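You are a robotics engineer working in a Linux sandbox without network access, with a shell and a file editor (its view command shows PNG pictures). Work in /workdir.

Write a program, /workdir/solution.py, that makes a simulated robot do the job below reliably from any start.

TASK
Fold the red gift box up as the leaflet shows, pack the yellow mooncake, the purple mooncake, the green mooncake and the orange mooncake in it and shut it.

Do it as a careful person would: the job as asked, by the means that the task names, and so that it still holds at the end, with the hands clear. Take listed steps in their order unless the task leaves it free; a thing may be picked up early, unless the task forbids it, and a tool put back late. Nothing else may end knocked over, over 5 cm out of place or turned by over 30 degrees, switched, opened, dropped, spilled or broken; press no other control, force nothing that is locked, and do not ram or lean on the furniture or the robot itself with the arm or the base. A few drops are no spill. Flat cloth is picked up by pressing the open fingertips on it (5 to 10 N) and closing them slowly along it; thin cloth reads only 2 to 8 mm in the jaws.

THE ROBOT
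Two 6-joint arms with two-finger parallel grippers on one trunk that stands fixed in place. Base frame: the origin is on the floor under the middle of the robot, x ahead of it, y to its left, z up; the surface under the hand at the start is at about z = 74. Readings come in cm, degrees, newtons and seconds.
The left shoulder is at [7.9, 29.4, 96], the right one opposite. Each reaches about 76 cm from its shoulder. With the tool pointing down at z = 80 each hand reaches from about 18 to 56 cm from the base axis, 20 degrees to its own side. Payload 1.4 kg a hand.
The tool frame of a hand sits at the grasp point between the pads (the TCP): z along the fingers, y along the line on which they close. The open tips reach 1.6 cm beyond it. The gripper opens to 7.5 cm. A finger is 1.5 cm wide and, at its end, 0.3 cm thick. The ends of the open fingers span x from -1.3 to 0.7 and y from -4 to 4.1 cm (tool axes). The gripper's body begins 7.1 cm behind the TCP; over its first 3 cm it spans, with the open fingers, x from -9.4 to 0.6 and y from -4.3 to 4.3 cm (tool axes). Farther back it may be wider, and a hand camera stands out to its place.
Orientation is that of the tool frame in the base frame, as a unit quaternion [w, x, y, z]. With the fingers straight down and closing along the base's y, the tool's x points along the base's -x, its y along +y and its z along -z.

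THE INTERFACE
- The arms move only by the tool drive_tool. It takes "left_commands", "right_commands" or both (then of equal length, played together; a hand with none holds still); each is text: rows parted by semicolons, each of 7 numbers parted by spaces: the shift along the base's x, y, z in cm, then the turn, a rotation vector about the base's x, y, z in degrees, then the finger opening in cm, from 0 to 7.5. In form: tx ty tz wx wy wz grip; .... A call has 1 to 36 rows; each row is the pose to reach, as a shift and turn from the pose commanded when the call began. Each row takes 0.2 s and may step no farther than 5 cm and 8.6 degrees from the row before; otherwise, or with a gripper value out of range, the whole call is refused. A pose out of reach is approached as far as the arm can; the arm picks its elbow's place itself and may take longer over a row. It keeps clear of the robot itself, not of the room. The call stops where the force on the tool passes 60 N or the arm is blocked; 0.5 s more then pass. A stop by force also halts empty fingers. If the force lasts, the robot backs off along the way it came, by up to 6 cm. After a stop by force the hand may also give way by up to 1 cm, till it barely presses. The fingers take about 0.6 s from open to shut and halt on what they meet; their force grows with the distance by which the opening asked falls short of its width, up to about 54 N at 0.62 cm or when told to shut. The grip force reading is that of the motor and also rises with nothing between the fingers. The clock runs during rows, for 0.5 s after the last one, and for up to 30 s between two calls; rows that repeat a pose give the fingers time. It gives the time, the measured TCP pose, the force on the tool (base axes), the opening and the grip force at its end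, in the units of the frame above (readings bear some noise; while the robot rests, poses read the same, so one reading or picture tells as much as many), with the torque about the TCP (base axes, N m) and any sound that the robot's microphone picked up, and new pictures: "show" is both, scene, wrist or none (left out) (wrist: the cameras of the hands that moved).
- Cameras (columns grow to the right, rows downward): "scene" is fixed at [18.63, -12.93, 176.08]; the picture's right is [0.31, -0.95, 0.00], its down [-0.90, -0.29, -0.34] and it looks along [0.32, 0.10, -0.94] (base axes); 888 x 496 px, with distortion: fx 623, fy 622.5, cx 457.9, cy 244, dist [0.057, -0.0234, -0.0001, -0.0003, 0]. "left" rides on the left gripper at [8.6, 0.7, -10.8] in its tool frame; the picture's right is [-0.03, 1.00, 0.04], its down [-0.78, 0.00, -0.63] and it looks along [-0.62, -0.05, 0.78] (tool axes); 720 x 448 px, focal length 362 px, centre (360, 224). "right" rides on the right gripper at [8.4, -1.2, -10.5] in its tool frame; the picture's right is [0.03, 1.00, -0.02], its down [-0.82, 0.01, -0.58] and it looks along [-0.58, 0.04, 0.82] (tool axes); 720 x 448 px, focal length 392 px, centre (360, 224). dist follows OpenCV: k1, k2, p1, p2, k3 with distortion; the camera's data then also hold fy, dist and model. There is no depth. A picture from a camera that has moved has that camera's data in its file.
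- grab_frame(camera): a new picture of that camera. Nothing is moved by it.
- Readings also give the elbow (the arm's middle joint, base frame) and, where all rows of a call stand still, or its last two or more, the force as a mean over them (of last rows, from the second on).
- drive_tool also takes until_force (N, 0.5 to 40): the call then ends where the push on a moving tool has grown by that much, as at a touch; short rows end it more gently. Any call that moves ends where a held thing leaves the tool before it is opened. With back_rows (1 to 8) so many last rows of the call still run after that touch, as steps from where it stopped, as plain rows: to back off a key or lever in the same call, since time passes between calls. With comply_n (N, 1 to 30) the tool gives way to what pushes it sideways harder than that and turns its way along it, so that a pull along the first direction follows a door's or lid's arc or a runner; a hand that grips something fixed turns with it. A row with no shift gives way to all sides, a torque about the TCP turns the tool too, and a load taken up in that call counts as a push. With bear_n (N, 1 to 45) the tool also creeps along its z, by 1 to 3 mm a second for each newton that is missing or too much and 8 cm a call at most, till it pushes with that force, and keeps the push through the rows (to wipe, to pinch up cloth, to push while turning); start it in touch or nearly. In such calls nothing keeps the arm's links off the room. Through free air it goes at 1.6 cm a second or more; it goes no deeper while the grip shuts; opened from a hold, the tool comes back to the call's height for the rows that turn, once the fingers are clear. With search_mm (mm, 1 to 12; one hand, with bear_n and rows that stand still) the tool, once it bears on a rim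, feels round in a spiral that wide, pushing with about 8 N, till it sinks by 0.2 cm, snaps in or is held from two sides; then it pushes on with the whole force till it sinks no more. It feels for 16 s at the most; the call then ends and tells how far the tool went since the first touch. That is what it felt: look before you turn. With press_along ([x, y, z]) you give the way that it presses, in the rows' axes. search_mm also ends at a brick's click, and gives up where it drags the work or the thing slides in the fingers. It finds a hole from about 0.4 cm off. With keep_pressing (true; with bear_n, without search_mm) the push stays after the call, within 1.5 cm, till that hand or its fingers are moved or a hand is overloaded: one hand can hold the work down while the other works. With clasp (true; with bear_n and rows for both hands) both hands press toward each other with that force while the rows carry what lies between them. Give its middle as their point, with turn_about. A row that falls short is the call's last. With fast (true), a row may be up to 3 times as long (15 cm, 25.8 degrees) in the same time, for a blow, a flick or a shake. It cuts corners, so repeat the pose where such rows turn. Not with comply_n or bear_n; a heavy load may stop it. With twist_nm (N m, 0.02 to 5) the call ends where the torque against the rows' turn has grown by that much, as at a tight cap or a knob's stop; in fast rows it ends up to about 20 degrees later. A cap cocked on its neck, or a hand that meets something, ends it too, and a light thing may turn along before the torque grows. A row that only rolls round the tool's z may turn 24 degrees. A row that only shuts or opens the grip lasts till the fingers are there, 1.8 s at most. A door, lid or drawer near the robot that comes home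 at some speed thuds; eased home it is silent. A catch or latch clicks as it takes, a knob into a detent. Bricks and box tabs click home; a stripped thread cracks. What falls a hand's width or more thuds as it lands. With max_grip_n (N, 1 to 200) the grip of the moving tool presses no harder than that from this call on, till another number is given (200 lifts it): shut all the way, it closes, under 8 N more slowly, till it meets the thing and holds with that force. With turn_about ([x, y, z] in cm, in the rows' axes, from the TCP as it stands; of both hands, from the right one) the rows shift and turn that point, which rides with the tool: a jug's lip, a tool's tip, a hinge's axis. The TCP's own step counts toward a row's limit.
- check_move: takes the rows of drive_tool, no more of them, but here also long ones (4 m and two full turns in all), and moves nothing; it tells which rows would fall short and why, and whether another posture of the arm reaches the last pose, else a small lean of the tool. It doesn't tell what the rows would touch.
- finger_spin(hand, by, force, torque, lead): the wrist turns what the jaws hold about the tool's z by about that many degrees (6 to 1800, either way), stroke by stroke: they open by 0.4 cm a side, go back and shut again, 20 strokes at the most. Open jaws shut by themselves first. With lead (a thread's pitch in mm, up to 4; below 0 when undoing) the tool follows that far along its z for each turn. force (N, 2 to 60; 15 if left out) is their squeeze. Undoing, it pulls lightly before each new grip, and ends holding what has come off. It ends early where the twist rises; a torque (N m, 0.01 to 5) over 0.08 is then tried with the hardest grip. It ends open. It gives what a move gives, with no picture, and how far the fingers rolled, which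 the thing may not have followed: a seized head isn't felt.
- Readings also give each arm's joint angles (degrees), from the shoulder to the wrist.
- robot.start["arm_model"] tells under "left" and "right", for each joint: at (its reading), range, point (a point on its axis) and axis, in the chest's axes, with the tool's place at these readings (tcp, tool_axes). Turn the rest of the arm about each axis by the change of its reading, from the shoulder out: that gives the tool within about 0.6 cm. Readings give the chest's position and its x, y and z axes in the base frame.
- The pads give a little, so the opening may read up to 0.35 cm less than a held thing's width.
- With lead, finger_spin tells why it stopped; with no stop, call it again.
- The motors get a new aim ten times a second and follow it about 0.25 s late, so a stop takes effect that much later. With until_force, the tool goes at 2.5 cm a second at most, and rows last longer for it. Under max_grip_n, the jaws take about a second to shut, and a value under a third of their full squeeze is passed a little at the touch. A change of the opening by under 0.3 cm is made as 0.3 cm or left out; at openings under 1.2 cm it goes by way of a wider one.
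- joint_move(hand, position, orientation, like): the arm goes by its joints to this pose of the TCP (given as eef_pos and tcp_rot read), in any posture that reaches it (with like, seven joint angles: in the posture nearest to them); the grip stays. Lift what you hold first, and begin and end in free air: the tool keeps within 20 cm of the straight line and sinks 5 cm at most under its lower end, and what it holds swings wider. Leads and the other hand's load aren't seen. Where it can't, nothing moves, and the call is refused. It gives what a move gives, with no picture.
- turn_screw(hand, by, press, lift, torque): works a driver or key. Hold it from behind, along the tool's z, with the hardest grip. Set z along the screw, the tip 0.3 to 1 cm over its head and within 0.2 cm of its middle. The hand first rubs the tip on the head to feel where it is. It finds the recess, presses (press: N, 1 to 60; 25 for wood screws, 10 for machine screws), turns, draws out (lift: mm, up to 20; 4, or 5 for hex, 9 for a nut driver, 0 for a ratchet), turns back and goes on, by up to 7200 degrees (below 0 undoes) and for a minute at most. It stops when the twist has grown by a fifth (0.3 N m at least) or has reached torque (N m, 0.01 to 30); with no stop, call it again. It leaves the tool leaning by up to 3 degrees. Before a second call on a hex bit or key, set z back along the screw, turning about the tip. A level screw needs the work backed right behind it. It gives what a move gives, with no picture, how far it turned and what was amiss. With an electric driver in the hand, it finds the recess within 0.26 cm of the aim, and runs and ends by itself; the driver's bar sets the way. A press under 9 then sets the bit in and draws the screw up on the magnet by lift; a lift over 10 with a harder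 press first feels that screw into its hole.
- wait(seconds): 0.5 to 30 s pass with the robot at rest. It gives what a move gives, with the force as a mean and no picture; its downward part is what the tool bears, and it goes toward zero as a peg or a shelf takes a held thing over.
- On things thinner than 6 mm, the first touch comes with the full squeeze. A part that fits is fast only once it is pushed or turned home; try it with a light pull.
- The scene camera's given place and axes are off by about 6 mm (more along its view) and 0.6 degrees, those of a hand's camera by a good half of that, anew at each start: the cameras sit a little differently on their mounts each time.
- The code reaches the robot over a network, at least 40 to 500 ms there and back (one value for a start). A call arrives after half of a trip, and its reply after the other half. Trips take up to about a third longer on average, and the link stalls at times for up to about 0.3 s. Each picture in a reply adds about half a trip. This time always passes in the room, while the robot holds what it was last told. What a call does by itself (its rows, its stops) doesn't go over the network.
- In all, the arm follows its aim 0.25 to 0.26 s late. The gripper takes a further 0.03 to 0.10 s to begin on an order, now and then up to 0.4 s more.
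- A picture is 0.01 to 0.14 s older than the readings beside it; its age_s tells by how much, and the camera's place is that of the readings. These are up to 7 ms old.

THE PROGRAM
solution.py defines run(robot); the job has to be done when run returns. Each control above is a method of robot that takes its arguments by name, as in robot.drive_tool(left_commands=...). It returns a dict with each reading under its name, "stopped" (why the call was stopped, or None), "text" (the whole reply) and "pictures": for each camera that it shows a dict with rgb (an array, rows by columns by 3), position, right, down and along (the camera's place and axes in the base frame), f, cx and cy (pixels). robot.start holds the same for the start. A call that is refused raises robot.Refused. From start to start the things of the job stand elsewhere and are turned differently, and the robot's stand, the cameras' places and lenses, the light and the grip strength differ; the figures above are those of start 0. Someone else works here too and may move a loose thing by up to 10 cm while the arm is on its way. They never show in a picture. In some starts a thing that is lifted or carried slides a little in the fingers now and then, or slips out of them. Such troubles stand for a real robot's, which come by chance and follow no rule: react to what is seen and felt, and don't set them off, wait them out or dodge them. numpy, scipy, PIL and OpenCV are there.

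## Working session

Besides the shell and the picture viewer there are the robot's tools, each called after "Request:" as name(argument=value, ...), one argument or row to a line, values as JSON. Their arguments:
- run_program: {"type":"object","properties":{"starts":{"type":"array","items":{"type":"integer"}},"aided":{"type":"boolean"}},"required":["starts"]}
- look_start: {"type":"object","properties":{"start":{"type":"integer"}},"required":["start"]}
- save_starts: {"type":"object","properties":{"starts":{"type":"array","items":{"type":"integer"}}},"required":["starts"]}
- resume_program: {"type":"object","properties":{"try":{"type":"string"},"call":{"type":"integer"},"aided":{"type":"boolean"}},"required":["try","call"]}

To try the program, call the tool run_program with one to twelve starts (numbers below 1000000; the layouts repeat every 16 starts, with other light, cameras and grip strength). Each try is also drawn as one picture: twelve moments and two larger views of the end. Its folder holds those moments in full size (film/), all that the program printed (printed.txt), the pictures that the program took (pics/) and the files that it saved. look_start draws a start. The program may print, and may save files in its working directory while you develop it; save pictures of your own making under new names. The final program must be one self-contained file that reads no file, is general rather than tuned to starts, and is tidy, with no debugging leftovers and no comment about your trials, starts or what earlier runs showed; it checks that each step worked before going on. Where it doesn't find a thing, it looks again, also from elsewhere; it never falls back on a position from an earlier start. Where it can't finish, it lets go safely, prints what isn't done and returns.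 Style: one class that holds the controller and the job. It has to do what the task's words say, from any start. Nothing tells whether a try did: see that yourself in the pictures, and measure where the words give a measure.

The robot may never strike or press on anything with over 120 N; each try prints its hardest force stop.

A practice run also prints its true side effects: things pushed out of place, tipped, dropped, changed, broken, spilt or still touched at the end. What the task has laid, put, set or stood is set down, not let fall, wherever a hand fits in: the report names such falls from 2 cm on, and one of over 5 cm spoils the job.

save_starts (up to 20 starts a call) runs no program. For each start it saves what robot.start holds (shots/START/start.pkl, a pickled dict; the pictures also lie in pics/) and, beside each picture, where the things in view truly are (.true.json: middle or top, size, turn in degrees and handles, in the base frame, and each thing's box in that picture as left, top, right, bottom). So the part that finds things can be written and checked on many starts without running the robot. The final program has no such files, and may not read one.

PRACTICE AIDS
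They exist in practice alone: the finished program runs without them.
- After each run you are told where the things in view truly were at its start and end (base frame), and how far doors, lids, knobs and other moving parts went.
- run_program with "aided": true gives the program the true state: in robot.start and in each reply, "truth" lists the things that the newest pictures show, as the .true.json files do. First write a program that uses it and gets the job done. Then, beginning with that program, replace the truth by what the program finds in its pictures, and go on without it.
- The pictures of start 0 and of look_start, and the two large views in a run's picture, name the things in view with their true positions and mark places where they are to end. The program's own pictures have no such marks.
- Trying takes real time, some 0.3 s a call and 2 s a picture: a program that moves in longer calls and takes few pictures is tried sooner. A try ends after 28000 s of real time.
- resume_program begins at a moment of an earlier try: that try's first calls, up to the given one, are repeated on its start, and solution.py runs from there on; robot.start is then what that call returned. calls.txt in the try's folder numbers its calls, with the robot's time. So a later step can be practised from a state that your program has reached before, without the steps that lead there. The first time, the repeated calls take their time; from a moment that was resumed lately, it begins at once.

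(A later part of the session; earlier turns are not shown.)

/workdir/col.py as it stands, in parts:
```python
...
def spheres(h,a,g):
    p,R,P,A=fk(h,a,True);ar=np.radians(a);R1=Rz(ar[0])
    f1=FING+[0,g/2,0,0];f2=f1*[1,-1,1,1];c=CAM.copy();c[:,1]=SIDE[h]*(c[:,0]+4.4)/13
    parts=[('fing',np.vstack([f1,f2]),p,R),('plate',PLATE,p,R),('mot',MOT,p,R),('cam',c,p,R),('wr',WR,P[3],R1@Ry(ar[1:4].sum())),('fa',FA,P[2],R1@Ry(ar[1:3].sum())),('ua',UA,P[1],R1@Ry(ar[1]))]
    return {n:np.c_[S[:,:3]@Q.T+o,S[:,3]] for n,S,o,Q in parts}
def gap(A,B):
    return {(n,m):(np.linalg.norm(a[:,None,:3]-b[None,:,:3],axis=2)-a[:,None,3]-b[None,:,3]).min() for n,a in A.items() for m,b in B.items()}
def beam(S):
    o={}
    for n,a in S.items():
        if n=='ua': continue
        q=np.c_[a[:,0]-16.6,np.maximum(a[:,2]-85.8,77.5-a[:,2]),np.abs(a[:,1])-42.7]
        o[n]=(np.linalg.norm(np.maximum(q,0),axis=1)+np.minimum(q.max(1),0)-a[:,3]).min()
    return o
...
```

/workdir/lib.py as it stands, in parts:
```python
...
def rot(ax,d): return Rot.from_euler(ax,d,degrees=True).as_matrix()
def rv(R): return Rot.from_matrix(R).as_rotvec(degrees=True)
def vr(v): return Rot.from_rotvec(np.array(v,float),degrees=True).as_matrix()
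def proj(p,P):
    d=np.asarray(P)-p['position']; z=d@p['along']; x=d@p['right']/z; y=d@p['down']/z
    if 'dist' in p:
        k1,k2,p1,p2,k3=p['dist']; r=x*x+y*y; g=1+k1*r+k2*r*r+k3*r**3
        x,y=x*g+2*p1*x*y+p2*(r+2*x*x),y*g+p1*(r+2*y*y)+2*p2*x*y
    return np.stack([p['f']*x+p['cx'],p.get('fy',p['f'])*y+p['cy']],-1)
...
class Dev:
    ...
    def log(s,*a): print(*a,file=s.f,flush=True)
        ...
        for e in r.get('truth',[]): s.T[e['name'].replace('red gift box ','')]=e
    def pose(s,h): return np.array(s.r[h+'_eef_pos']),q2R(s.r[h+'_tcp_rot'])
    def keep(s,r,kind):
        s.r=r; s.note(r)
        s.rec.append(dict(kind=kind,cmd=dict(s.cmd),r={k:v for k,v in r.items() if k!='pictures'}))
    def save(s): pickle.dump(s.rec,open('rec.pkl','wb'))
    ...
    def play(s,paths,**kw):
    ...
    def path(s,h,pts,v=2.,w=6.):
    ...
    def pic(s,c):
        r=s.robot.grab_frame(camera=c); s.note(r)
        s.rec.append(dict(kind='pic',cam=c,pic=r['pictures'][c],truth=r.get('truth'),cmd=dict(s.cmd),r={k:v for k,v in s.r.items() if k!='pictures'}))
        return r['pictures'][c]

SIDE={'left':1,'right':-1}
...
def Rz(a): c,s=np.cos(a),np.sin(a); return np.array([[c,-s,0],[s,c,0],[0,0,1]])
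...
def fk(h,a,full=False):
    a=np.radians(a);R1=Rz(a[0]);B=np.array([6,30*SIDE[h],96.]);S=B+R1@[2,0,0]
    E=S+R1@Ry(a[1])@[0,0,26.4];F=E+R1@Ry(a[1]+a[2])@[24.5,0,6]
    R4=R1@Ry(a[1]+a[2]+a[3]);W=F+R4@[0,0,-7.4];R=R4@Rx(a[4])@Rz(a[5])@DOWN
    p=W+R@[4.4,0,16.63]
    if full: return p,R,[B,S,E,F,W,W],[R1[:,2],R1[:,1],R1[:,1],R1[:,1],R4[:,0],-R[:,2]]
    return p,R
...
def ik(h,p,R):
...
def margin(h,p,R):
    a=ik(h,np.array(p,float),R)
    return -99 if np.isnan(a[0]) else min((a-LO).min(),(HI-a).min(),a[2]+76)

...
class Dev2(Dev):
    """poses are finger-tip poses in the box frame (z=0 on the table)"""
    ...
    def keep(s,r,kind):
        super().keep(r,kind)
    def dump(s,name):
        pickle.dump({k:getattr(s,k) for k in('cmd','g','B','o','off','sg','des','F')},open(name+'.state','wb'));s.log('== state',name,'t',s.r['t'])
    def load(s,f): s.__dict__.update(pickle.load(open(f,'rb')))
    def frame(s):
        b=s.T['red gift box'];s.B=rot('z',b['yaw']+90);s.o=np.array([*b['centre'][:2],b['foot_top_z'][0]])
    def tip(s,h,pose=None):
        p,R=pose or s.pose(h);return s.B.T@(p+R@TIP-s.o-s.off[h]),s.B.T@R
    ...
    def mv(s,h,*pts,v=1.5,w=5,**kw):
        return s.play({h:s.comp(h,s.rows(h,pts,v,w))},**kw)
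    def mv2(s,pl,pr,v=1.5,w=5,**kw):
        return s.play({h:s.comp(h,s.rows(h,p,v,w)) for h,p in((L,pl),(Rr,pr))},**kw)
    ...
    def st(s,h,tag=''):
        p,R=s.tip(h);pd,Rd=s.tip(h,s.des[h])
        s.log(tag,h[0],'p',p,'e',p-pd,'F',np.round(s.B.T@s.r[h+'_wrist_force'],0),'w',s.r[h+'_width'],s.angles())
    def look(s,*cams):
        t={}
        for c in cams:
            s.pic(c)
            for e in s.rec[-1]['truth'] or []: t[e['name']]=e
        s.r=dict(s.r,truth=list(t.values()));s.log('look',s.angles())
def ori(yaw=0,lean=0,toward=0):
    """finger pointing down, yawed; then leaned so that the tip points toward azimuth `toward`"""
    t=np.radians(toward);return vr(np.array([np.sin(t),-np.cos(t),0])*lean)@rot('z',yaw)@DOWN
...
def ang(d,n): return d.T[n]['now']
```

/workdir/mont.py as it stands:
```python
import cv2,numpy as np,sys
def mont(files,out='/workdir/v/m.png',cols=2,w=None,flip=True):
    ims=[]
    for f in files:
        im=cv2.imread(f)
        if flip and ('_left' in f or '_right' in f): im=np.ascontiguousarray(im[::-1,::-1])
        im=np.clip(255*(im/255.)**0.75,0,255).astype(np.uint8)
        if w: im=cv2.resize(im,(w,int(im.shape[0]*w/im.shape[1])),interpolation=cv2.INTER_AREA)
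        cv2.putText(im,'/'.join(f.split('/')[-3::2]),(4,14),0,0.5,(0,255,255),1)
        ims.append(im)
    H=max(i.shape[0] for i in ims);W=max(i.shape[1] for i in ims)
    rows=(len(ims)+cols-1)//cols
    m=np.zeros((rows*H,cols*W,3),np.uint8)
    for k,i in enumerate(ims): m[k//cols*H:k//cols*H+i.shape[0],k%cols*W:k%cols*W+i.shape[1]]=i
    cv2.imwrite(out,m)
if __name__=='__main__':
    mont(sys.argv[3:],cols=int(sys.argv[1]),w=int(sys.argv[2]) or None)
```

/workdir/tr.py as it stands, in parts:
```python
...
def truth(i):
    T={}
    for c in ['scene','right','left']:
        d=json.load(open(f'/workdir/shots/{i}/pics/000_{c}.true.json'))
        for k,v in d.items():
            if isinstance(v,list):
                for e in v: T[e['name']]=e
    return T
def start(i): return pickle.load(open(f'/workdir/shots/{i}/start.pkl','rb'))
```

```bash
cd /workdir; cat > solution.py <<'EOF'
import sys; sys.path.insert(0,'/workdir')
from lib import *
def run(robot):
    d=Dev2(robot);d.frame()
    d.mv2([([-9,20,12],ori(0),0)],[([-5,-4,12],ori(30,35,90),0),([-8,0,3],)],v=3)
    d.mv(Rr,([-8,0,0.3],));d.mv(Rr,(None,None,None,[0,0,-22]));d.st(Rr)
    name='left front ear';H0=np.array([-8.7,9.5,0]);u=np.array([0,1.,0]);Ln=6;R=ori(0,10,-90);g=3;F=6
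    H=H0-R[:,1]*np.sign(R[:,1]@u)*g/2
    d.mv(L,(H+u*(Ln+1.2)+8*Z,R,g,[0,0,0]),(H+u*(Ln+1.2)+Z,))
    d.mv(L,(H+u*(Ln+1.2)-.3*Z,),v=.5);H[2]=d.tip(L)[0][2]
    d.mv(L,(H+u*(Ln-2.5),None,None,-1.5*Z),v=.5);d.pic(L)
    Ln=(d.tip(L)[0]-H)@u
    d.mv(L,(H+u*Ln,None,None,-F*u-2*Z),v=1);d.st(L,'in')
    out=[]
    for a in (10,20,30,40,50):
        t=np.radians(a);e=u*np.cos(t)+Z*np.sin(t);d.mv(L,(H+e*Ln,None,None,-e*F),v=.4)
        p=d.tip(L)[0]-H;out.append('%d:(%.2f %.1f|%.1f)'%(a,np.hypot(p@u,p[2]),np.degrees(np.arctan2(p[2],p@u)),ang(d,name)))
    d.log(*out);d.look(L)
    d.mv(L,(H+e*(Ln+1.5),None,None,0*Z));d.st(L,'rel')
    H=H0;R=ori(0,50,-90)
    d.mv(L,(H+u*(Ln+2)+2*Z,R,0),(H+u*(Ln+1.5)+.5*Z,),(H+u*(Ln-.7)+.5*Z,),(H+u*(Ln-2)+2*Z,),v=.5);d.st(L,'under');d.look(L)
    for a in (45,60,75,90,105,120,135,150,165):
        t=np.radians(a);e=u*np.cos(t)+Z*np.sin(t)
        d.mv(L,*[(H+(u*np.cos(b)+Z*np.sin(b))*4.,ori(0,max(0,min(50,130-np.degrees(b))),-90)) for b in np.radians(np.linspace(max(20,a-70),a,5))],v=.7);d.st(L,a)
        d.mv(L,*[(H+(u*np.cos(b)+Z*np.sin(b))*r,ori(0,max(0,min(50,130-np.degrees(b))),-90)) for b,r in zip(np.radians(np.linspace(a,max(10,a-80),5)),np.linspace(4,5.5,5))],v=.7);d.st(L,'   rel')
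        if a in(90,150):
            d.keep(robot.wait(seconds=10),'w');d.look(L)
    d.save()
EOF
```

```text
(no output)
```

Request:
run_program(
  starts=[0],
  aided=true,
)

```text
start 0: the program ran to its end; ended at 109 s after 39 calls; force stops 0; side effects: moon box front is still touched; picture: runs/015_start0/film.png
truly, at the start (base frame, cm): red gift box middle [41.1, 4.8, 74.2], turned -88.0 degrees; yellow mooncake middle [48.2, 31.4, 75.2], turned -49.0 degrees; red gift box inside top [41.5, 4.8, 74.3], turned -88.0 degrees; purple mooncake middle [59.1, -26.0, 75.2], turned -62.0 degrees; green mooncake middle [50.6, 41.9, 75.2], turned 158.0 degrees; orange mooncake middle [30.7, -20.9, 75.2], turned 83.0 degrees; red gift box right front ear middle [32.0, -7.8, 74.2], turned to -0.0 degrees (shut 90.0, open 0.0); red gift box front wall middle [31.6, 4.5, 74.2], turned to 0.0 degrees (shut 90.0, open 0.0); red gift box left front ear middle [31.3, 16.9, 74.2], turned to -0.0 degrees (shut 90.0, open 0.0); red gift box left wall top middle [40.6, 21.3, 74.2], turned to 0.0 degrees (shut 90.0, open 0.0); red gift box left outer wall middle [40.7, 17.8, 74.2], turned to 0.0 degrees (shut 90.0, open 0.0); red gift box left inner wall middle [40.5, 24.7, 74.2], turned to 0.0 degrees (shut 90.0, open 0.0); red gift box right outer wall middle [41.5, -8.2, 74.2], turned to 0.0 degrees (shut 90.0, open 0.0); red gift box right wall top middle [41.6, -11.7, 74.2], turned to 0.0 degrees (shut 90.0, open 0.0); red gift box right inner wall middle [41.7, -15.1, 74.2], turned to 0.0 degrees (shut 90.0, open 0.0); red gift box left back ear middle [50.1, 17.4, 74.2], turned to 0.0 degrees (shut 90.0, open 0.0)
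truly, at the end (base frame, cm): red gift box middle [41.1, 4.8, 74.2], turned -88.0 degrees; yellow mooncake middle [48.2, 31.4, 75.2], turned -49.0 degrees; red gift box inside top [41.5, 4.8, 74.3], turned -88.0 degrees; purple mooncake middle [59.1, -26.0, 75.2], turned -62.0 degrees; green mooncake middle [50.6, 41.9, 75.2], turned 158.0 degrees; orange mooncake middle [30.7, -20.9, 75.2], turned 83.0 degrees; red gift box front wall middle [31.6, 4.5, 74.2], turned to 0.0 degrees (shut 90.0, open 0.0); red gift box left front ear middle [31.4, 14.1, 77.1], turned to 89.2 degrees (shut 90.0, open 0.0); red gift box right front ear middle [32.0, -7.8, 74.2], turned to 0.0 degrees (shut 90.0, open 0.0); red gift box left outer wall middle [40.7, 17.8, 74.2], turned to 0.0 degrees (shut 90.0, open 0.0); red gift box left wall top middle [40.6, 21.3, 74.2], turned to -0.0 degrees (shut 90.0, open 0.0); red gift box left inner wall middle [40.5, 24.7, 74.2], turned to -0.0 degrees (shut 90.0, open 0.0); red gift box right outer wall middle [41.5, -8.2, 74.2], turned to 0.0 degrees (shut 90.0, open 0.0); red gift box right wall top middle [41.6, -11.7, 74.2], turned to -0.0 degrees (shut 90.0, open 0.0); red gift box back wall middle [50.7, 5.1, 74.2], turned to -0.0 degrees (shut 90.0, open 0.0); red gift box left back ear middle [50.1, 17.5, 74.2], turned to -0.0 degrees (shut 90.0, open 0.0)
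truly, parts that move: red gift box right front ear turns from 90 (shut) to 0 (open) degrees: -0 at the start, -0 to -0 on the way, 0 at the end; red gift box front wall turns from 90 (shut) to 0 (open) degrees: 0 at the start, 0 to 0 on the way, 0 at the end; red gift box left front ear turns from 90 (shut) to 0 (open) degrees: -0 at the start, -0 to 169.2 on the way, 89.2 at the end; red gift box left wall top turns from 90 (shut) to 0 (open) degrees: 0 at the start, 0 to 0 on the way, -0 at the end; red gift box left outer wall turns from 90 (shut) to 0 (open) degrees: 0 at the start, 0 to 0 on the way, 0 at the end; red gift box left inner wall turns from 90 (shut) to 0 (open) degrees: 0 at the start, 0 to 0 on the way, -0 at the end; red gift box right outer wall turns from 90 (shut) to 0 (open) degrees: 0 at the start, 0 to 0 on the way, 0 at the end; red gift box right wall top turns from 90 (shut) to 0 (open) degrees: 0 at the start, 0 to 0 on the way, -0 at the end
```

```bash
cd /workdir; cat $(ls -d runs/* | tail -1)/log.txt
```

```text
 r p [-9.07 -0.54  0.01] e [-1.07 -0.54 -0.29] F [-0. -2. 27.] w 0.0 box [0.  0.  0.2] yaw -88 tilt 0 
in l p [-8.95 13.78  0.21] e [-0.25  0.05  0.08] F [2. 3. 1.] w 3.04 box [0.  0.  0.2] yaw -88 tilt 0 
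10:(5.78 5.9|4.7) 20:(5.79 16.9|15.6) 30:(5.81 27.7|25.7) 40:(5.85 35.2|33.3) 50:(5.90 43.9|41.9)
look box [0.  0.  0.2] yaw -88 tilt 0 lfe=43
rel l p [-8.64 12.51  5.7 ] e [ 0.06 -0.14  0.04] F [-0. -0. -2.] w 3.02 box [0.  0.  0.2] yaw -88 tilt 0 lfe=17
under l p [-8.91 13.43  1.75] e [-0.21  0.23 -0.25] F [ 2.  2. -2.] w 0.0 box [0.  0.  0.2] yaw -88 tilt 0 lfe=36
look box [0.  0.  0.2] yaw -88 tilt 0 lfe=36
45 l p [-8.94 12.59  2.52] e [-0.24  0.26 -0.31] F [ 3.  3. -2.] w 0.0 box [0.  0.  0.2] yaw -88 tilt 0 lfe=46
   rel l p [-8.71 15.16  0.73] e [-0.01  0.24 -0.22] F [-2. -1.  2.] w 0.0 box [0.  0.  0.2] yaw -88 tilt 0 lfe=21
60 l p [-9.01 11.78  3.01] e [-0.31  0.28 -0.45] F [ 2.  2. -4.] w 0.0 box [0.  0.  0.2] yaw -88 tilt 0 lfe=58
   rel l p [-8.66 15.07  0.72] e [ 0.04  0.15 -0.24] F [-3. -2.  2.] w 0.0 box [0.  0.  0.2] yaw -88 tilt 0 lfe=27
75 l p [-8.97 10.87  3.48] e [-0.27  0.33 -0.38] F [ 2.  2. -2.] w 0.0 box [0.  0.  0.2] yaw -88 tilt 0 lfe=71
   rel l p [-8.77 15.07  0.79] e [-0.07  0.15 -0.16] F [-2. -1.  2.] w 0.0 box [0.  0.  0.2] yaw -88 tilt 0 lfe=34
90 l p [-8.99  9.55  4.11] e [-0.29  0.05  0.11] F [ 1.  0. -2.] w 0.0 box [0.  0.  0.2] yaw -88 tilt 0 lfe=90
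   rel l p [-8.5  15.11  0.9 ] e [ 0.2   0.19 -0.05] F [-1. -1.  2.] w 0.0 box [0.  0.  0.2] yaw -88 tilt 0 lfe=44
look box [0.  0.  0.2] yaw -88 tilt 0 lfe=44
105 l p [-8.64  8.23  4.  ] e [ 0.06 -0.23  0.14] F [ 1.  1. -2.] w 0.0 box [0.  0.  0.2] yaw -88 tilt 0 lfe=108
   rel l p [-8.7  14.64  2.17] e [ 0.    0.16 -0.15] F [-3. -1.  1.] w 0.0 box [0.  0.  0.2] yaw -88 tilt 0 lfe=54
120 l p [-8.77  7.17  3.53] e [-0.07 -0.33  0.07] F [-2.  1.  2.] w 0.0 box [0.  0.  0.2] yaw -88 tilt 0 lfe=125
   rel l p [-8.6  13.82  3.33] e [ 0.1   0.11 -0.21] F [-3. -1.  0.] w 0.0 box [0.  0.  0.2] yaw -88 tilt 0 lfe=63
135 l p [-8.64  6.31  2.9 ] e [ 0.06 -0.37  0.07] F [-2.  2.  2.] w 0.0 box [0.  0.  0.2] yaw -88 tilt 0 lfe=141
   rel l p [-8.65 12.84  4.35] e [ 0.05  0.18 -0.16] F [-3. -1.  1.] w 0.0 box [0.  0.  0.2] yaw -88 tilt 0 lfe=72
150 l p [-8.56  5.86  2.15] e [ 0.14 -0.18  0.15] F [-1.  3.  1.] w 0.0 box [0.  0.  0.2] yaw -88 tilt 0 lfe=152
   rel l p [-9.22 11.61  4.7 ] e [-0.52  0.23 -0.47] F [-3. -1.  1.] w 0.0 box [0.  0.  0.2] yaw -88 tilt 0 lfe=80
look box [0.  0.  0.2] yaw -88 tilt 0 lfe=80
165 l p [-8.57  5.46  1.03] e [ 0.13 -0.18 -0.01] F [-2.  2.  2.] w 0.0 box [0.  0.  0.2] yaw -88 tilt 0 lfe=169
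   rel l p [-9.04 10.2   4.99] e [-0.34  0.22 -0.49] F [-0. -0.  1.] w 0.0 box [0.  0.  0.2] yaw -88 tilt 0 lfe=89
```

```bash
cd /workdir; cat > pnp.py <<'EOF'
from lib import *
from scipy.optimize import least_squares
def rect(x0,x1,y0,y1): return [(x0,y0),(x1,y0),(x1,y1),(x0,y1)]
FLAT={'red gift box':rect(-6.4,6.4,-9.8,9.8),'front wall':rect(-12.7,-6.4,-9.5,9.5),'back wall':rect(12.7,6.4,-9.5,9.5),'lid':rect(12.7,25.2,-8.76,8.76)}
for n,k in(('left',1),('right',-1)):
    FLAT[n+' outer wall']=rect(-6.4,6.4,k*9.8,k*16.1);FLAT[n+' wall top']=rect(-6.05,6.05,k*16.1,k*16.8)
def campose(pic,truth,T):
    b=T['red gift box'];B=rot('z',b['yaw']+90);o=np.array([*b['centre'][:2],b['foot_top_z'][0]])
    if 'pivot' in T.get('left inner wall',{}) and 'right inner wall' in T:
        v=np.array(T['left inner wall']['handles'][0])-T['right inner wall']['handles'][0];B=Rz(np.arctan2(-v[0],v[1]))
    it=[]
    for e in truth:
        n=e['name'].replace('red gift box ','')
        if 'box' not in e: continue
        if n in FLAT: P=np.array([o+B@[x,y,z] for x,y in FLAT[n] for z in(0.15,.3)])
        elif 'cake' in n: P=np.array([e['centre']+rot('z',e['yaw'])@(np.array([x,y,z])*e['size']/2) for x in(-1,1) for y in(-1,1) for z in(-1,1)])
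        else: continue
        it.append((P,np.array(e['box'],float)))
    H,W=pic['rgb'].shape[:2]
    C=np.array([pic['right'],pic['down'],pic['along']]).T
    def cam(x):
        Q=vr(x[3:])@C;return dict(pic,position=pic['position']+x[:3],right=Q[:,0],down=Q[:,1],along=Q[:,2])
    def res(x):
        c=cam(x);out=[]
        for P,bx in it:
            if bx[0]<2 or bx[1]<2 or bx[2]>W-3 or bx[3]>H-3: continue
            u=proj(c,P);out+=list(np.r_[u.min(0),u.max(0)]-bx)
        return np.r_[out,x[:3]*.3,x[3:]*.1]
    x=np.zeros(6)
    for s in(10,3,1): x=least_squares(res,x,loss='cauchy',f_scale=s).x
    r=res(x)[:-6]
    return x,(np.abs(r)<1.5).sum(),len(r)
if __name__=='__main__':
    from tr import *
    for i in range(24):
        s=start(i);T={k.replace('red gift box ',''):v for k,v in truth(i).items()}
        for h in SIDE:
            d=json.load(open(f'/workdir/shots/{i}/pics/000_{h}.true.json'));t=[e for v in d.values() if isinstance(v,list) for e in v]
            pic={k:(np.array(v) if isinstance(v,list) else v) for k,v in s['pictures'][h].items()}
            x,n,m=campose(pic,t,T);p=np.array(s[h+'_eef_pos'])
            print(i,h,n,m,'cam',x[:3],'rot',x[3:],'tcp',pic['position']+x[:3]+vr(x[3:])@(p-pic['position'])-p)
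EOF
python3 pnp.py
```

```text
0 left 27 32 cam [-0.22 -0.23  0.11] rot [-2.1   0.66  2.27] tcp [-0.31 -0.29  0.05]
0 right 24 28 cam [ 0.5   0.32 -0.08] rot [-1.21 -0.2   0.72] tcp [ 0.52  0.2  -0.08]
1 left 17 20 cam [-0.43 -0.08  0.23] rot [-1.15 -0.72 -3.21] tcp [-0.38 -0.73  0.35]
1 right 25 28 cam [ 0.19 -0.26 -0.2 ] rot [0.05 0.31 0.69] tcp [ 0.12 -0.15 -0.24]
2 left 15 16 cam [ 0.32  0.12 -0.2 ] rot [ 1.81  0.88 -1.72] tcp [ 0.13  0.23 -0.34]
2 right 13 16 cam [0.43 1.04 0.32] rot [-1.54  1.37 -2.96] tcp [0.19 0.29 0.1 ]
3 left 34 40 cam [-0.76 -0.44  0.68] rot [-2.14 -0.13  1.49] tcp [-0.7  -0.64  0.75]
3 right 16 20 cam [ 0.22 -0.16 -1.14] rot [-0.11 -3.45  4.84] tcp [ 0.69  0.51 -0.65]
4 left 9 12 cam [-0.94 -2.7   0.47] rot [2.06 0.01 0.91] tcp [-0.94 -2.19  0.46]
4 right 21 28 cam [-0.65  0.12  0.74] rot [-0.38 -0.71  1.71] tcp [-0.54  0.27  0.83]
5 left 20 20 cam [-0.21 -0.98  0.34] rot [0.96 0.57 3.2 ] tcp [-0.3  -0.33  0.25]
5 right 4 4 cam [-1.13  0.87 -1.02] rot [-4.11  0.08  5.72] tcp [-1.21  0.87 -1.08]
6 left 28 28 cam [ 0.08 -0.11 -1.24] rot [-1.25 -2.64  1.86] tcp [ 0.61 -0.06 -0.81]
6 right 5 8 cam [-1.65 -0.65  1.72] rot [-3.78 -1.3   2.07] tcp [-1.44 -1.05  1.84]
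7 left 17 20 cam [-0.06  0.59 -0.41] rot [ 0.17  0.68 -1.52] tcp [-0.2   0.41 -0.51]
7 right 4 4 cam [-39.3   -0.19  30.38] rot [ -2.14  -0.68 -17.06] tcp [-39.5   -2.87  30.51]
8 left 7 8 cam [-1.22 -0.59 -0.99] rot [-2.58 -3.53 -1.43] tcp [-0.61 -1.28 -0.4 ]
8 right 14 16 cam [1.39 0.84 1.12] rot [0.95 4.13 0.91] tcp [0.58 1.15 0.56]
9 left 7 8 cam [-3.45 -0.66 -2.11] rot [ 2.46 -7.52 -1.08] tcp [-2.14 -0.39 -1.01]
9 right 7 8 cam [-0.93  1.19  1.75] rot [-0.77  0.48 -2.36] tcp [-1.02  0.67  1.67]
10 left 33 36 cam [0.26 0.08 0.22] rot [ 2.91  1.38 -0.6 ] tcp [-0.01  0.54 -0.01]
10 right 14 16 cam [-0.47  1.38  0.05] rot [ 0.24 -1.1  -2.75] tcp [-0.23  1.01  0.22]
11 left 22 28 cam [-0.07  0.47 -0.78] rot [ 0.29 -1.97 -1.23] tcp [ 0.27  0.35 -0.5 ]
11 right 5 8 cam [-5.93  0.88 -5.87] rot [ 8.97 -4.97 -6.93] tcp [-4.96  1.51 -5.07]
12 left 34 36 cam [-0.23 -0.55 -0.62] rot [ 1.15 -0.99  1.34] tcp [-0.02 -0.15 -0.5 ]
12 right 15 16 cam [0.31 1.09 0.2 ] rot [ 1.9   1.65 -1.85] tcp [0.03 1.2  0.  ]
13 left 8 8 cam [-3.69  0.98 -1.4 ] rot [-3.81 -5.37  2.22] tcp [-2.7   0.65 -0.5 ]
13 right 26 32 cam [-0.31  0.84 -0.42] rot [ 1.33 -0.47 -1.97] tcp [-0.17  0.8  -0.32]
14 left 26 32 cam [-0.27 -0.52 -0.94] rot [ 1.09 -3.96 -1.44] tcp [ 0.45 -0.54 -0.34]
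14 right 34 36 cam [0.2  1.26 0.02] rot [-0.7   0.24 -2.82] tcp [ 0.18  0.74 -0.02]
15 left 22 24 cam [ 0.52 -0.52 -0.65] rot [ 3.62 -0.53 -1.07] tcp [ 0.6   0.01 -0.63]
15 right 30 32 cam [ 0.4  -0.09 -0.1 ] rot [-1.2   0.55  0.88] tcp [ 0.28 -0.19 -0.21]
16 left 33 36 cam [-0.25 -0.07  0.34] rot [-1.73  0.59  2.33] tcp [-0.3  -0.08  0.31]
16 right 34 40 cam [-0.06  0.   -0.19] rot [-0.53 -1.04  1.42] tcp [ 0.09  0.1  -0.06]
17 left 21 24 cam [-0.85  0.24 -0.01] rot [-1.6  -0.38 -3.04] tcp [-0.87 -0.49  0.09]
17 right 16 16 cam [ 0.19 -0.11 -0.08] rot [0.31 0.65 0.34] tcp [ 0.05  0.   -0.17]
18 left 15 16 cam [0.08 0.48 0.7 ] rot [ 1.99  1.12 -1.65] tcp [-0.16  0.63  0.5 ]
18 right 7 8 cam [-0.68  1.39 -0.11] rot [-2.47 -0.86 -2.52] tcp [-0.52  0.57  0.02]
19 left 29 32 cam [-0.52 -0.73  0.04] rot [-1.66 -0.22  1.52] tcp [-0.46 -0.81  0.1 ]
19 right 25 32 cam [ 0.18 -0.13 -0.91] rot [-1.13 -3.43  4.71] tcp [ 0.74  0.39 -0.4 ]
20 left 25 28 cam [ 0.31 -0.46 -0.56] rot [ 2.4  -0.19 -0.52] tcp [ 0.34 -0.08 -0.55]
20 right 27 28 cam [ 0.7   0.27 -1.03] rot [-0.56 -0.54  1.58] tcp [ 0.76  0.4  -0.96]
21 left 7 8 cam [-0.84 -1.32  0.21] rot [ 0.56 -1.16  3.31] tcp [-0.58 -0.73  0.37]
21 right 14 16 cam [-1.21 -0.08  0.36] rot [-1.61 -0.11  2.79] tcp [-1.25  0.04  0.34]
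22 left 33 44 cam [-1.02 -0.22 -0.65] rot [-2.28 -1.72  1.92] tcp [-0.68 -0.37 -0.38]
22 right 4 8 cam [-1.77 -0.87  0.05] rot [-4.43 -3.67  3.01] tcp [-1.14 -1.26  0.51]
23 left 13 16 cam [-0.73  0.01 -0.76] rot [-0.06 -0.01 -0.88] tcp [-0.74 -0.13 -0.76]
23 right 5 8 cam [ 1.52  1.29 44.06] rot [-15.61  22.13   1.32] tcp [-3.08 -1.83 41.89]
```

```bash
cd /workdir; ls runs/015_start0/pics runs/015_start0/film; python3 mont.py 2 0 $(ls runs/015_start0/pics/*left.png | tail -4)
```

```text
runs/015_start0/film:
00_0s.png
01_7s.png
02_19s.png
03_29s.png
04_35s.png
05_46s.png
06_60s.png
07_74s.png
08_82s.png
09_90s.png
10_109s.png
11_109s.png

runs/015_start0/pics:
000_left.json
000_left.png
000_right.json
000_right.png
000_scene.json
000_scene.png
009_left.json
009_left.png
017_left.json
017_left.png
021_left.json
021_left.png
035_left.json
035_left.png
050_left.json
050_left.png
```

View /workdir/v/m.png

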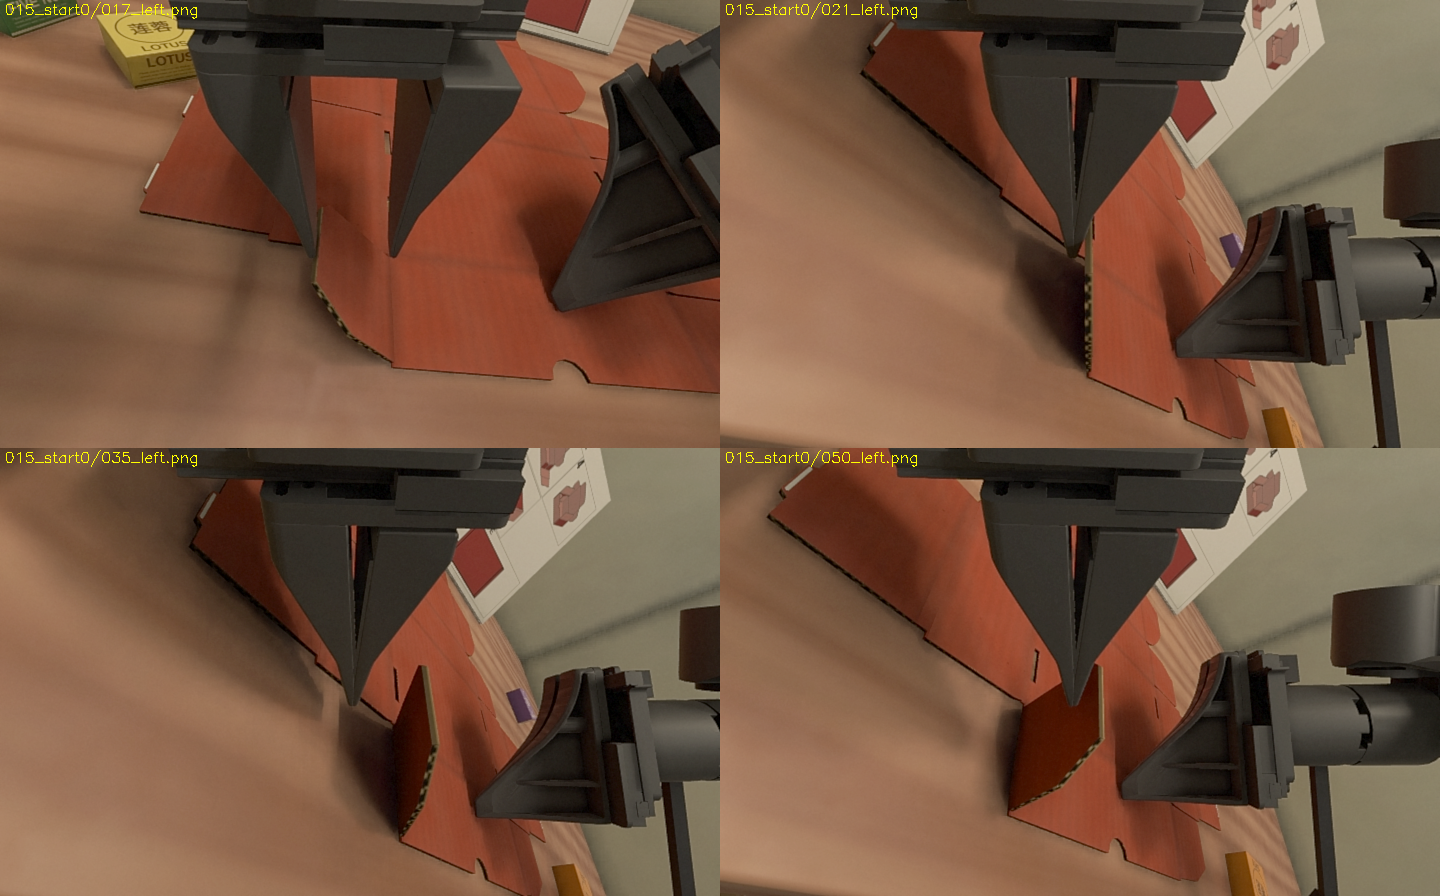

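```bash
cd /workdir; cat >> lib.py <<'EOF'
def jmove(d,goals,g=None,**kw):
    P={}
    for h,a1 in goals.items():
        a0=ik(h,*d.cmd[h])
        for n in range(1,200):
            T=[fk(h,a0+(a1-a0)*k/n) for k in range(n+1)]
            if all(np.linalg.norm(b[0]-a[0])<4.5 and np.linalg.norm(rv(b[1]@a[1].T))<8 for a,b in zip(T,T[1:])): break
        P[h]=[(*t,d.g[h] if g is None else g) for t in T[1:]];d.des[h]=T[-1]
    return d.play(P,**kw)
EOF
cat > solution.py <<'EOF'
import sys; sys.path.insert(0,'/workdir')
from col import *
def run(robot):
    d=Dev2(robot);d.frame();rng=np.random.default_rng(1);t0=time.time()
    park={h:np.array([k*25,0,5,-20,0,0.]) for h,k in SIDE.items()}
    jmove(d,park);d.pic('scene')
    for h,k in SIDE.items():
        n=0;c=d.o+d.B@[4,0,0]
        for _ in range(3000):
            R=ori(-k*rng.uniform(-40,100),rng.uniform(0,45),-k*rng.uniform(-30,100))
            v=R@np.array([-.42,0,.9]);D=rng.uniform(22,36);cam=c+rng.uniform(-5,5,3)*[1,1,0]-v*D;p=cam-R@[8.5,0,-10.7]
            if v[2]>-.65 or margin(h,p,R)<4 or p[2]<d.o[2]+7: continue
            a=ik(h,p,R);a0=ik(h,*d.cmd[h]);O=spheres(L if h==Rr else Rr,park[L if h==Rr else Rr],7)
            S=[spheres(h,a0+(a-a0)*t,7) for t in np.linspace(0,1,8)]
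            if min(min(beam(s).values()) for s in S)<2 or min((x[:,2]-x[:,3]).min() for s in S for x in s.values())<d.o[2]+4 or min(gap(S[-1],O).values())<3: continue
            if max(((x[:,:3]-d.o)@d.B[:,0]+x[:,3]).max() for s in S for x in s.values())>28: continue
            jmove(d,{h:a},g=[7.5,0,4][n%3]);d.pic(h);n+=1
            if n==14: break
        d.log(h,n)
        jmove(d,{h:park[h]})
    d.log(time.time()-t0,time.ctime());pickle.dump(d.T,open('T.pkl','wb'))
    d.save()
EOF
```

```text
(no output)
```

Request:
run_program(
  starts=[0,3,6,10],
  aided=true,
)

```text
start 0: the program ran to its end; ended at 76 s after 60 calls; force stops 0; side effects: none; picture: runs/016_start0/film.png
truly, at the start (base frame, cm): red gift box middle [41.1, 4.8, 74.2], turned -88.0 degrees; yellow mooncake middle [48.2, 31.4, 75.2], turned -49.0 degrees; red gift box inside top [41.5, 4.8, 74.3], turned -88.0 degrees; purple mooncake middle [59.1, -26.0, 75.2], turned -62.0 degrees; green mooncake middle [50.6, 41.9, 75.2], turned 158.0 degrees; orange mooncake middle [30.7, -20.9, 75.2], turned 83.0 degrees; red gift box right front ear middle [32.0, -7.8, 74.2], turned to -0.0 degrees (shut 90.0, open 0.0); red gift box front wall middle [31.6, 4.5, 74.2], turned to 0.0 degrees (shut 90.0, open 0.0); red gift box left front ear middle [31.3, 16.9, 74.2], turned to -0.0 degrees (shut 90.0, open 0.0); red gift box left wall top middle [40.6, 21.3, 74.2], turned to 0.0 degrees (shut 90.0, open 0.0); red gift box left outer wall middle [40.7, 17.8, 74.2], turned to 0.0 degrees (shut 90.0, open 0.0); red gift box left inner wall middle [40.5, 24.7, 74.2], turned to 0.0 degrees (shut 90.0, open 0.0); red gift box right outer wall middle [41.5, -8.2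, 74.2], turned to 0.0 degrees (shut 90.0, open 0.0); red gift box right wall top middle [41.6, -11.7, 74.2], turned to 0.0 degrees (shut 90.0, open 0.0); red gift box right inner wall middle [41.7, -15.1, 74.2], turned to 0.0 degrees (shut 90.0, open 0.0); red gift box left back ear middle [50.1, 17.4, 74.2], turned to 0.0 degrees (shut 90.0, open 0.0)
truly, at the end (base frame, cm): red gift box middle [41.1, 4.8, 74.2], turned -88.0 degrees; yellow mooncake middle [48.2, 31.4, 75.2], turned -49.0 degrees; red gift box inside top [41.5, 4.8, 74.3], turned -88.0 degrees; purple mooncake middle [59.1, -26.0, 75.2], turned -62.0 degrees; green mooncake middle [50.6, 41.9, 75.2], turned 158.0 degrees; orange mooncake middle [30.7, -20.9, 75.2], turned 83.0 degrees; red gift box left inner wall middle [40.5, 24.7, 74.2], turned to 0.0 degrees (shut 90.0, open 0.0); red gift box left wall top middle [40.6, 21.3, 74.2], turned to 0.0 degrees (shut 90.0, open 0.0); red gift box left front ear middle [31.3, 16.9, 74.2], turned to -0.0 degrees (shut 90.0, open 0.0); red gift box left outer wall middle [40.7, 17.8, 74.2], turned to 0.0 degrees (shut 90.0, open 0.0); red gift box right inner wall middle [41.7, -15.1, 74.2], turned to 0.0 degrees (shut 90.0, open 0.0); red gift box left back ear middle [50.1, 17.4, 74.2], turned to 0.0 degrees (shut 90.0, open 0.0); red gift box right wall top middle [41.6, -11.7, 74.2], turned to 0.0 degrees (shut 90.0, open 0.0); red gift box right front ear middle [32.0, -7.8, 74.2], turned to -0.0 degrees (shut 90.0, open 0.0); red gift box right outer wall middle [41.5, -8.2, 74.2], turned to 0.0 degrees (shut 90.0, open 0.0)
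truly, parts that move: red gift box right front ear turns from 90 (shut) to 0 (open) degrees: -0 at the start, -0 to -0 on the way, -0 at the end; red gift box front wall turns from 90 (shut) to 0 (open) degrees: 0 at the start, 0 to 0 on the way, 0 at the end; red gift box left front ear turns from 90 (shut) to 0 (open) degrees: -0 at the start, -0 to -0 on the way, -0 at the end; red gift box left wall top turns from 90 (shut) to 0 (open) degrees: 0 at the start, 0 to 0 on the way, 0 at the end; red gift box left outer wall turns from 90 (shut) to 0 (open) degrees: 0 at the start, 0 to 0 on the way, 0 at the end; red gift box left inner wall turns from 90 (shut) to 0 (open) degrees: 0 at the start, 0 to 0 on the way, 0 at the end; red gift box right outer wall turns from 90 (shut) to 0 (open) degrees: 0 at the start, 0 to 0 on the way, 0 at the end; red gift box right wall top turns from 90 (shut) to 0 (open) degrees: 0 at the start, 0 to 0 on the way, 0 at the end

start 3: the program ran to its end; ended at 86 s after 60 calls; force stops 0; side effects: none; picture: runs/016_start3/film.png
truly, at the start (base frame, cm): red gift box middle [41.1, -5.2, 75.0], turned -87.0 degrees; yellow mooncake middle [69.1, 21.0, 76.2], turned -87.0 degrees; red gift box inside top [41.5, -5.2, 75.2], turned -87.0 degrees; purple mooncake middle [35.0, -37.3, 76.2], turned 88.0 degrees; green mooncake middle [35.6, 38.4, 76.2], turned 167.0 degrees; orange mooncake middle [59.6, -29.0, 76.2], turned 36.0 degrees; red gift box right front ear middle [32.4, -18.1, 75.0], turned to -0.0 degrees (shut 90.0, open 0.0); red gift box right outer wall middle [41.9, -18.2, 75.0], turned to 0.0 degrees (shut 90.0, open 0.0); red gift box right wall top middle [42.1, -21.6, 75.0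], turned to 0.0 degrees (shut 90.0, open 0.0); red gift box right inner wall middle [42.3, -25.1, 75.0], turned to 0.0 degrees (shut 90.0, open 0.0); red gift box front wall middle [31.6, -5.7, 75.0], turned to 0.0 degrees (shut 90.0, open 0.0); red gift box left front ear middle [30.9, 6.6, 75.0], turned to -0.0 degrees (shut 90.0, open 0.0); red gift box right back ear middle [51.2, -17.0, 75.0], turned to 0.0 degrees (shut 90.0, open 0.0); red gift box left outer wall middle [40.3, 7.8, 75.0], turned to 0.0 degrees (shut 90.0, open 0.0); red gift box left wall top middle [40.1, 11.3, 75.0], turned to 0.0 degrees (shut 90.0, open 0.0); red gift box back wall middle [50.6, -4.6, 75.0], turned to -0.0 degrees (shut 90.0, open 0.0)
truly, at the end (base frame, cm): red gift box middle [41.1, -5.2, 75.0], turned -87.0 degrees; yellow mooncake middle [69.1, 21.0, 76.2], turned -87.0 degrees; red gift box inside top [41.5, -5.2, 75.2], turned -87.0 degrees; purple mooncake middle [35.0, -37.3, 76.2], turned 88.0 degrees; green mooncake middle [35.6, 38.4, 76.2], turned 167.0 degrees; orange mooncake middle [59.6, -29.0, 76.2], turned 36.0 degrees; red gift box right inner wall middle [42.3, -25.1, 75.0], turned to 0.0 degrees (shut 90.0, open 0.0); red gift box right wall top middle [42.1, -21.6, 75.0], turned to 0.0 degrees (shut 90.0, open 0.0); red gift box right front ear middle [32.4, -18.1, 75.0], turned to -0.0 degrees (shut 90.0, open 0.0); red gift box right outer wall middle [41.9, -18.2, 75.0], turned to 0.0 degrees (shut 90.0, open 0.0); red gift box left inner wall middle [39.9, 14.7, 75.0], turned to 0.0 degrees (shut 90.0, open 0.0); red gift box right back ear middle [51.2, -17.0, 75.0], turned to 0.0 degrees (shut 90.0, open 0.0); red gift box left wall top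 middle [40.1, 11.3, 75.0], turned to 0.0 degrees (shut 90.0, open 0.0); red gift box left outer wall middle [40.3, 7.8, 75.0], turned to 0.0 degrees (shut 90.0, open 0.0); red gift box left front ear middle [30.9, 6.6, 75.0], turned to -0.0 degrees (shut 90.0, open 0.0)
truly, parts that move: red gift box right front ear turns from 90 (shut) to 0 (open) degrees: -0 at the start, -0 to -0 on the way, -0 at the end; red gift box right outer wall turns from 90 (shut) to 0 (open) degrees: 0 at the start, 0 to 0 on the way, 0 at the end; red gift box right wall top turns from 90 (shut) to 0 (open) degrees: 0 at the start, 0 to 0 on the way, 0 at the end; red gift box right inner wall turns from 90 (shut) to 0 (open) degrees: 0 at the start, 0 to 0 on the way, 0 at the end; red gift box front wall turns from 90 (shut) to 0 (open) degrees: 0 at the start, 0 to 0 on the way, 0 at the end; red gift box left front ear turns from 90 (shut) to 0 (open) degrees: -0 at the start, -0 to -0 on the way, -0 at the end; red gift box right back ear turns from 90 (shut) to 0 (open) degrees: 0 at the start, 0 to 0 on the way, 0 at the end; red gift box left outer wall turns from 90 (shut) to 0 (open) degrees: 0 at the start, 0 to 0 on the way, 0 at the end

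start 6: the program ran to its end; ended at 72 s after 60 calls; force stops 0; side effects: none; picture: runs/016_start6/film.png
truly, at the start (base frame, cm): red gift box middle [45.2, 13.5, 73.2], turned -53.0 degrees; yellow mooncake middle [69.6, -20.7, 74.2], turned 40.0 degrees; red gift box inside top [45.5, 13.8, 73.4], turned -53.0 degrees; purple mooncake middle [53.0, 46.9, 74.2], turned -135.0 degrees; green mooncake middle [58.6, -10.8, 74.2], turned 88.0 degrees; orange mooncake middle [39.5, 40.7, 74.2], turned -163.0 degrees; red gift box left inner wall middle [33.1, 29.3, 73.2], turned to 0.0 degrees (shut 90.0, open 0.0); red gift box left wall top middle [35.2, 26.6, 73.2], turned to 0.0 degrees (shut 90.0, open 0.0); red gift box left outer wall middle [37.3, 23.8, 73.2], turned to 0.0 degrees (shut 90.0, open 0.0); red gift box left back ear middle [45.2, 29.1, 73.2], turned to 0.0 degrees (shut 90.0, open 0.0); red gift box left front ear middle [30.2, 17.6, 73.2], turned to -0.0 degrees (shut 90.0, open 0.0); red gift box left lid wing middle [53.6, 33.9, 73.2], turned to 0.0 degrees (shut 90.0, open 0.0)
truly, at the end (base frame, cm): red gift box middle [45.2, 13.5, 73.2], turned -53.0 degrees; yellow mooncake middle [69.6, -20.7, 74.2], turned 40.0 degrees; red gift box inside top [45.5, 13.8, 73.4], turned -53.0 degrees; purple mooncake middle [53.0, 46.9, 74.2], turned -135.0 degrees; green mooncake middle [58.6, -10.8, 74.2], turned 88.0 degrees; orange mooncake middle [39.5, 40.7, 74.2], turned -163.0 degrees; red gift box left inner wall middle [33.1, 29.3, 73.2], turned to 0.0 degrees (shut 90.0, open 0.0); red gift box left wall top middle [35.2, 26.6, 73.2], turned to 0.0 degrees (shut 90.0, open 0.0); red gift box left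 back ear middle [45.2, 29.1, 73.2], turned to 0.0 degrees (shut 90.0, open 0.0); red gift box left outer wall middle [37.3, 23.8, 73.2], turned to 0.0 degrees (shut 90.0, open 0.0); red gift box left lid wing middle [53.6, 33.9, 73.2], turned to 0.0 degrees (shut 90.0, open 0.0); red gift box left front ear middle [30.2, 17.6, 73.2], turned to -0.0 degrees (shut 90.0, open 0.0); red gift box back wall middle [52.8, 19.4, 73.2], turned to -0.0 degrees (shut 90.0, open 0.0); red gift box lid middle [60.2, 25.1, 73.2], turned to -0.0 degrees (shut 90.0, open 0.0); red gift box front wall middle [37.6, 7.7, 73.2], turned to 0.0 degrees (shut 90.0, open 0.0)
truly, parts that move: red gift box left inner wall turns from 90 (shut) to 0 (open) degrees: 0 at the start, 0 to 0 on the way, 0 at the end; red gift box left wall top turns from 90 (shut) to 0 (open) degrees: 0 at the start, 0 to 0 on the way, 0 at the end; red gift box left outer wall turns from 90 (shut) to 0 (open) degrees: 0 at the start, 0 to 0 on the way, 0 at the end; red gift box left back ear turns from 90 (shut) to 0 (open) degrees: 0 at the start, 0 to 0 on the way, 0 at the end; red gift box left front ear turns from 90 (shut) to 0 (open) degrees: -0 at the start, -0 to -0 on the way, -0 at the end; red gift box left lid wing turns from 90 (shut) to 0 (open) degrees: 0 at the start, 0 to 0 on the way, 0 at the end; red gift box back wall turns from 90 (shut) to 0 (open) degrees: -0 at the start, -0 to -0 on the way, -0 at the end; red gift box lid turns from 90 (shut) to 0 (open) degrees: -0 at the start, -0 to -0 on the way, -0 at the end

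start 10: the program ran to its end; ended at 87 s after 60 calls; force stops 0; side effects: none; picture: runs/016_start10/film.png
truly, at the start (base frame, cm): red gift box middle [39.6, -2.0, 74.6], turned -65.0 degrees; yellow mooncake middle [38.3, -30.8, 75.6], turned -17.0 degrees; red gift box inside top [40.0, -1.8, 74.7], turned -65.0 degrees; purple mooncake middle [59.1, -28.3, 75.6], turned -82.0 degrees; green mooncake middle [42.0, 27.1, 75.6], turned 94.0 degrees; orange mooncake middle [51.6, 26.7, 75.6], turned -147.0 degrees; red gift box left outer wall middle [34.1, 9.8, 74.6], turned to 0.0 degrees (shut 90.0, open 0.0); red gift box left wall top middle [32.6, 13.0, 74.6], turned to 0.0 degrees (shut 90.0, open 0.0); red gift box right front ear middle [36.3, -17.2, 74.6], turned to -0.0 degrees (shut 90.0, open 0.0); red gift box left inner wall middle [31.2, 16.1, 74.6], turned to 0.0 degrees (shut 90.0, open 0.0); red gift box left front ear middle [25.9, 5.2, 74.6], turned to -0.0 degrees (shut 90.0, open 0.0); red gift box left back ear middle [42.9, 13.2, 74.6], turned to 0.0 degrees (shut 90.0, open 0.0); red gift box right outer wall middle [45.2, -13.7, 74.6], turned to 0.0 degrees (shut 90.0, open 0.0); red gift box right wall top middle [46.6, -16.9, 74.6], turned to 0.0 degrees (shut 90.0, open 0.0); red gift box front wall middle [31.0, -6.0, 74.6], turned to 0.0 degrees (shut 90.0, open 0.0); red gift box right inner wall middle [48.1, -20.0, 74.6], turned to 0.0 degrees (shut 90.0, open 0.0)
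truly, at the end (base frame, cm): red gift box middle [39.6, -2.0, 74.6], turned -65.0 degrees; yellow mooncake middle [38.3, -30.8, 75.6], turned -17.0 degrees; red gift box inside top [40.0, -1.8, 74.7], turned -65.0 degrees; purple mooncake middle [59.1, -28.3, 75.6], turned -82.0 degrees; green mooncake middle [42.0, 27.1, 75.6], turned 94.0 degrees; orange mooncake middle [51.6, 26.7, 75.6], turned -147.0 degrees; red gift box left inner wall middle [31.2, 16.1, 74.6], turned to 0.0 degrees (shut 90.0, open 0.0); red gift box right front ear middle [36.3, -17.2, 74.6], turned to -0.0 degrees (shut 90.0, open 0.0); red gift box right inner wall middle [48.1, -20.0, 74.6], turned to 0.0 degrees (shut 90.0, open 0.0); red gift box left wall top middle [32.6, 13.0, 74.6], turned to 0.0 degrees (shut 90.0, open 0.0); red gift box left back ear middle [42.9, 13.2, 74.6], turned to 0.0 degrees (shut 90.0, open 0.0); red gift box right wall top middle [46.6, -16.9, 74.6], turned to 0.0 degrees (shut 90.0, open 0.0); red gift box left outer wall middle [34.1, 9.8, 74.6], turned to 0.0 degrees (shut 90.0, open 0.0); red gift box left lid wing middle [52.2, 16.1, 74.6], turned to 0.0 degrees (shut 90.0, open 0.0); red gift box right outer wall middle [45.2, -13.7, 74.6], turned to 0.0 degrees (shut 90.0, open 0.0)
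truly, parts that move: red gift box left outer wall turns from 90 (shut) to 0 (open) degrees: 0 at the start, 0 to 0 on the way, 0 at the end; red gift box left wall top turns from 90 (shut) to 0 (open) degrees: 0 at the start, 0 to 0 on the way, 0 at the end; red gift box right front ear turns from 90 (shut) to 0 (open) degrees: -0 at the start, -0 to -0 on the way, -0 at the end; red gift box left inner wall turns from 90 (shut) to 0 (open) degrees: 0 at the start, 0 to 0 on the way, 0 at the end; red gift box left front ear turns from 90 (shut) to 0 (open) degrees: -0 at the start, -0 to -0 on the way, -0 at the end; red gift box left back ear turns from 90 (shut) to 0 (open) degrees: 0 at the start, 0 to 0 on the way, 0 at the end; red gift box right outer wall turns from 90 (shut) to 0 (open) degrees: 0 at the start, 0 to 0 on the way, 0 at the end; red gift box right wall top turns from 90 (shut) to 0 (open) degrees: 0 at the start, 0 to 0 on the way, 0 at the end
```

```bash
cd /workdir; for d in $(ls -d runs/* | tail -4); do echo $d; cat $d/log.txt; done
```

```text
runs/016_start0
left 14
right 14
70.97483587265015 Mon Jan  4 10:07:05 2027
runs/016_start10
left 14
right 14
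75.44798684120178 Mon Jan  4 10:07:13 2027
runs/016_start3
left 14
right 14
75.566734790802 Mon Jan  4 10:07:12 2027
runs/016_start6
left 14
right 14
65.32811617851257 Mon Jan  4 10:07:02 2027
```

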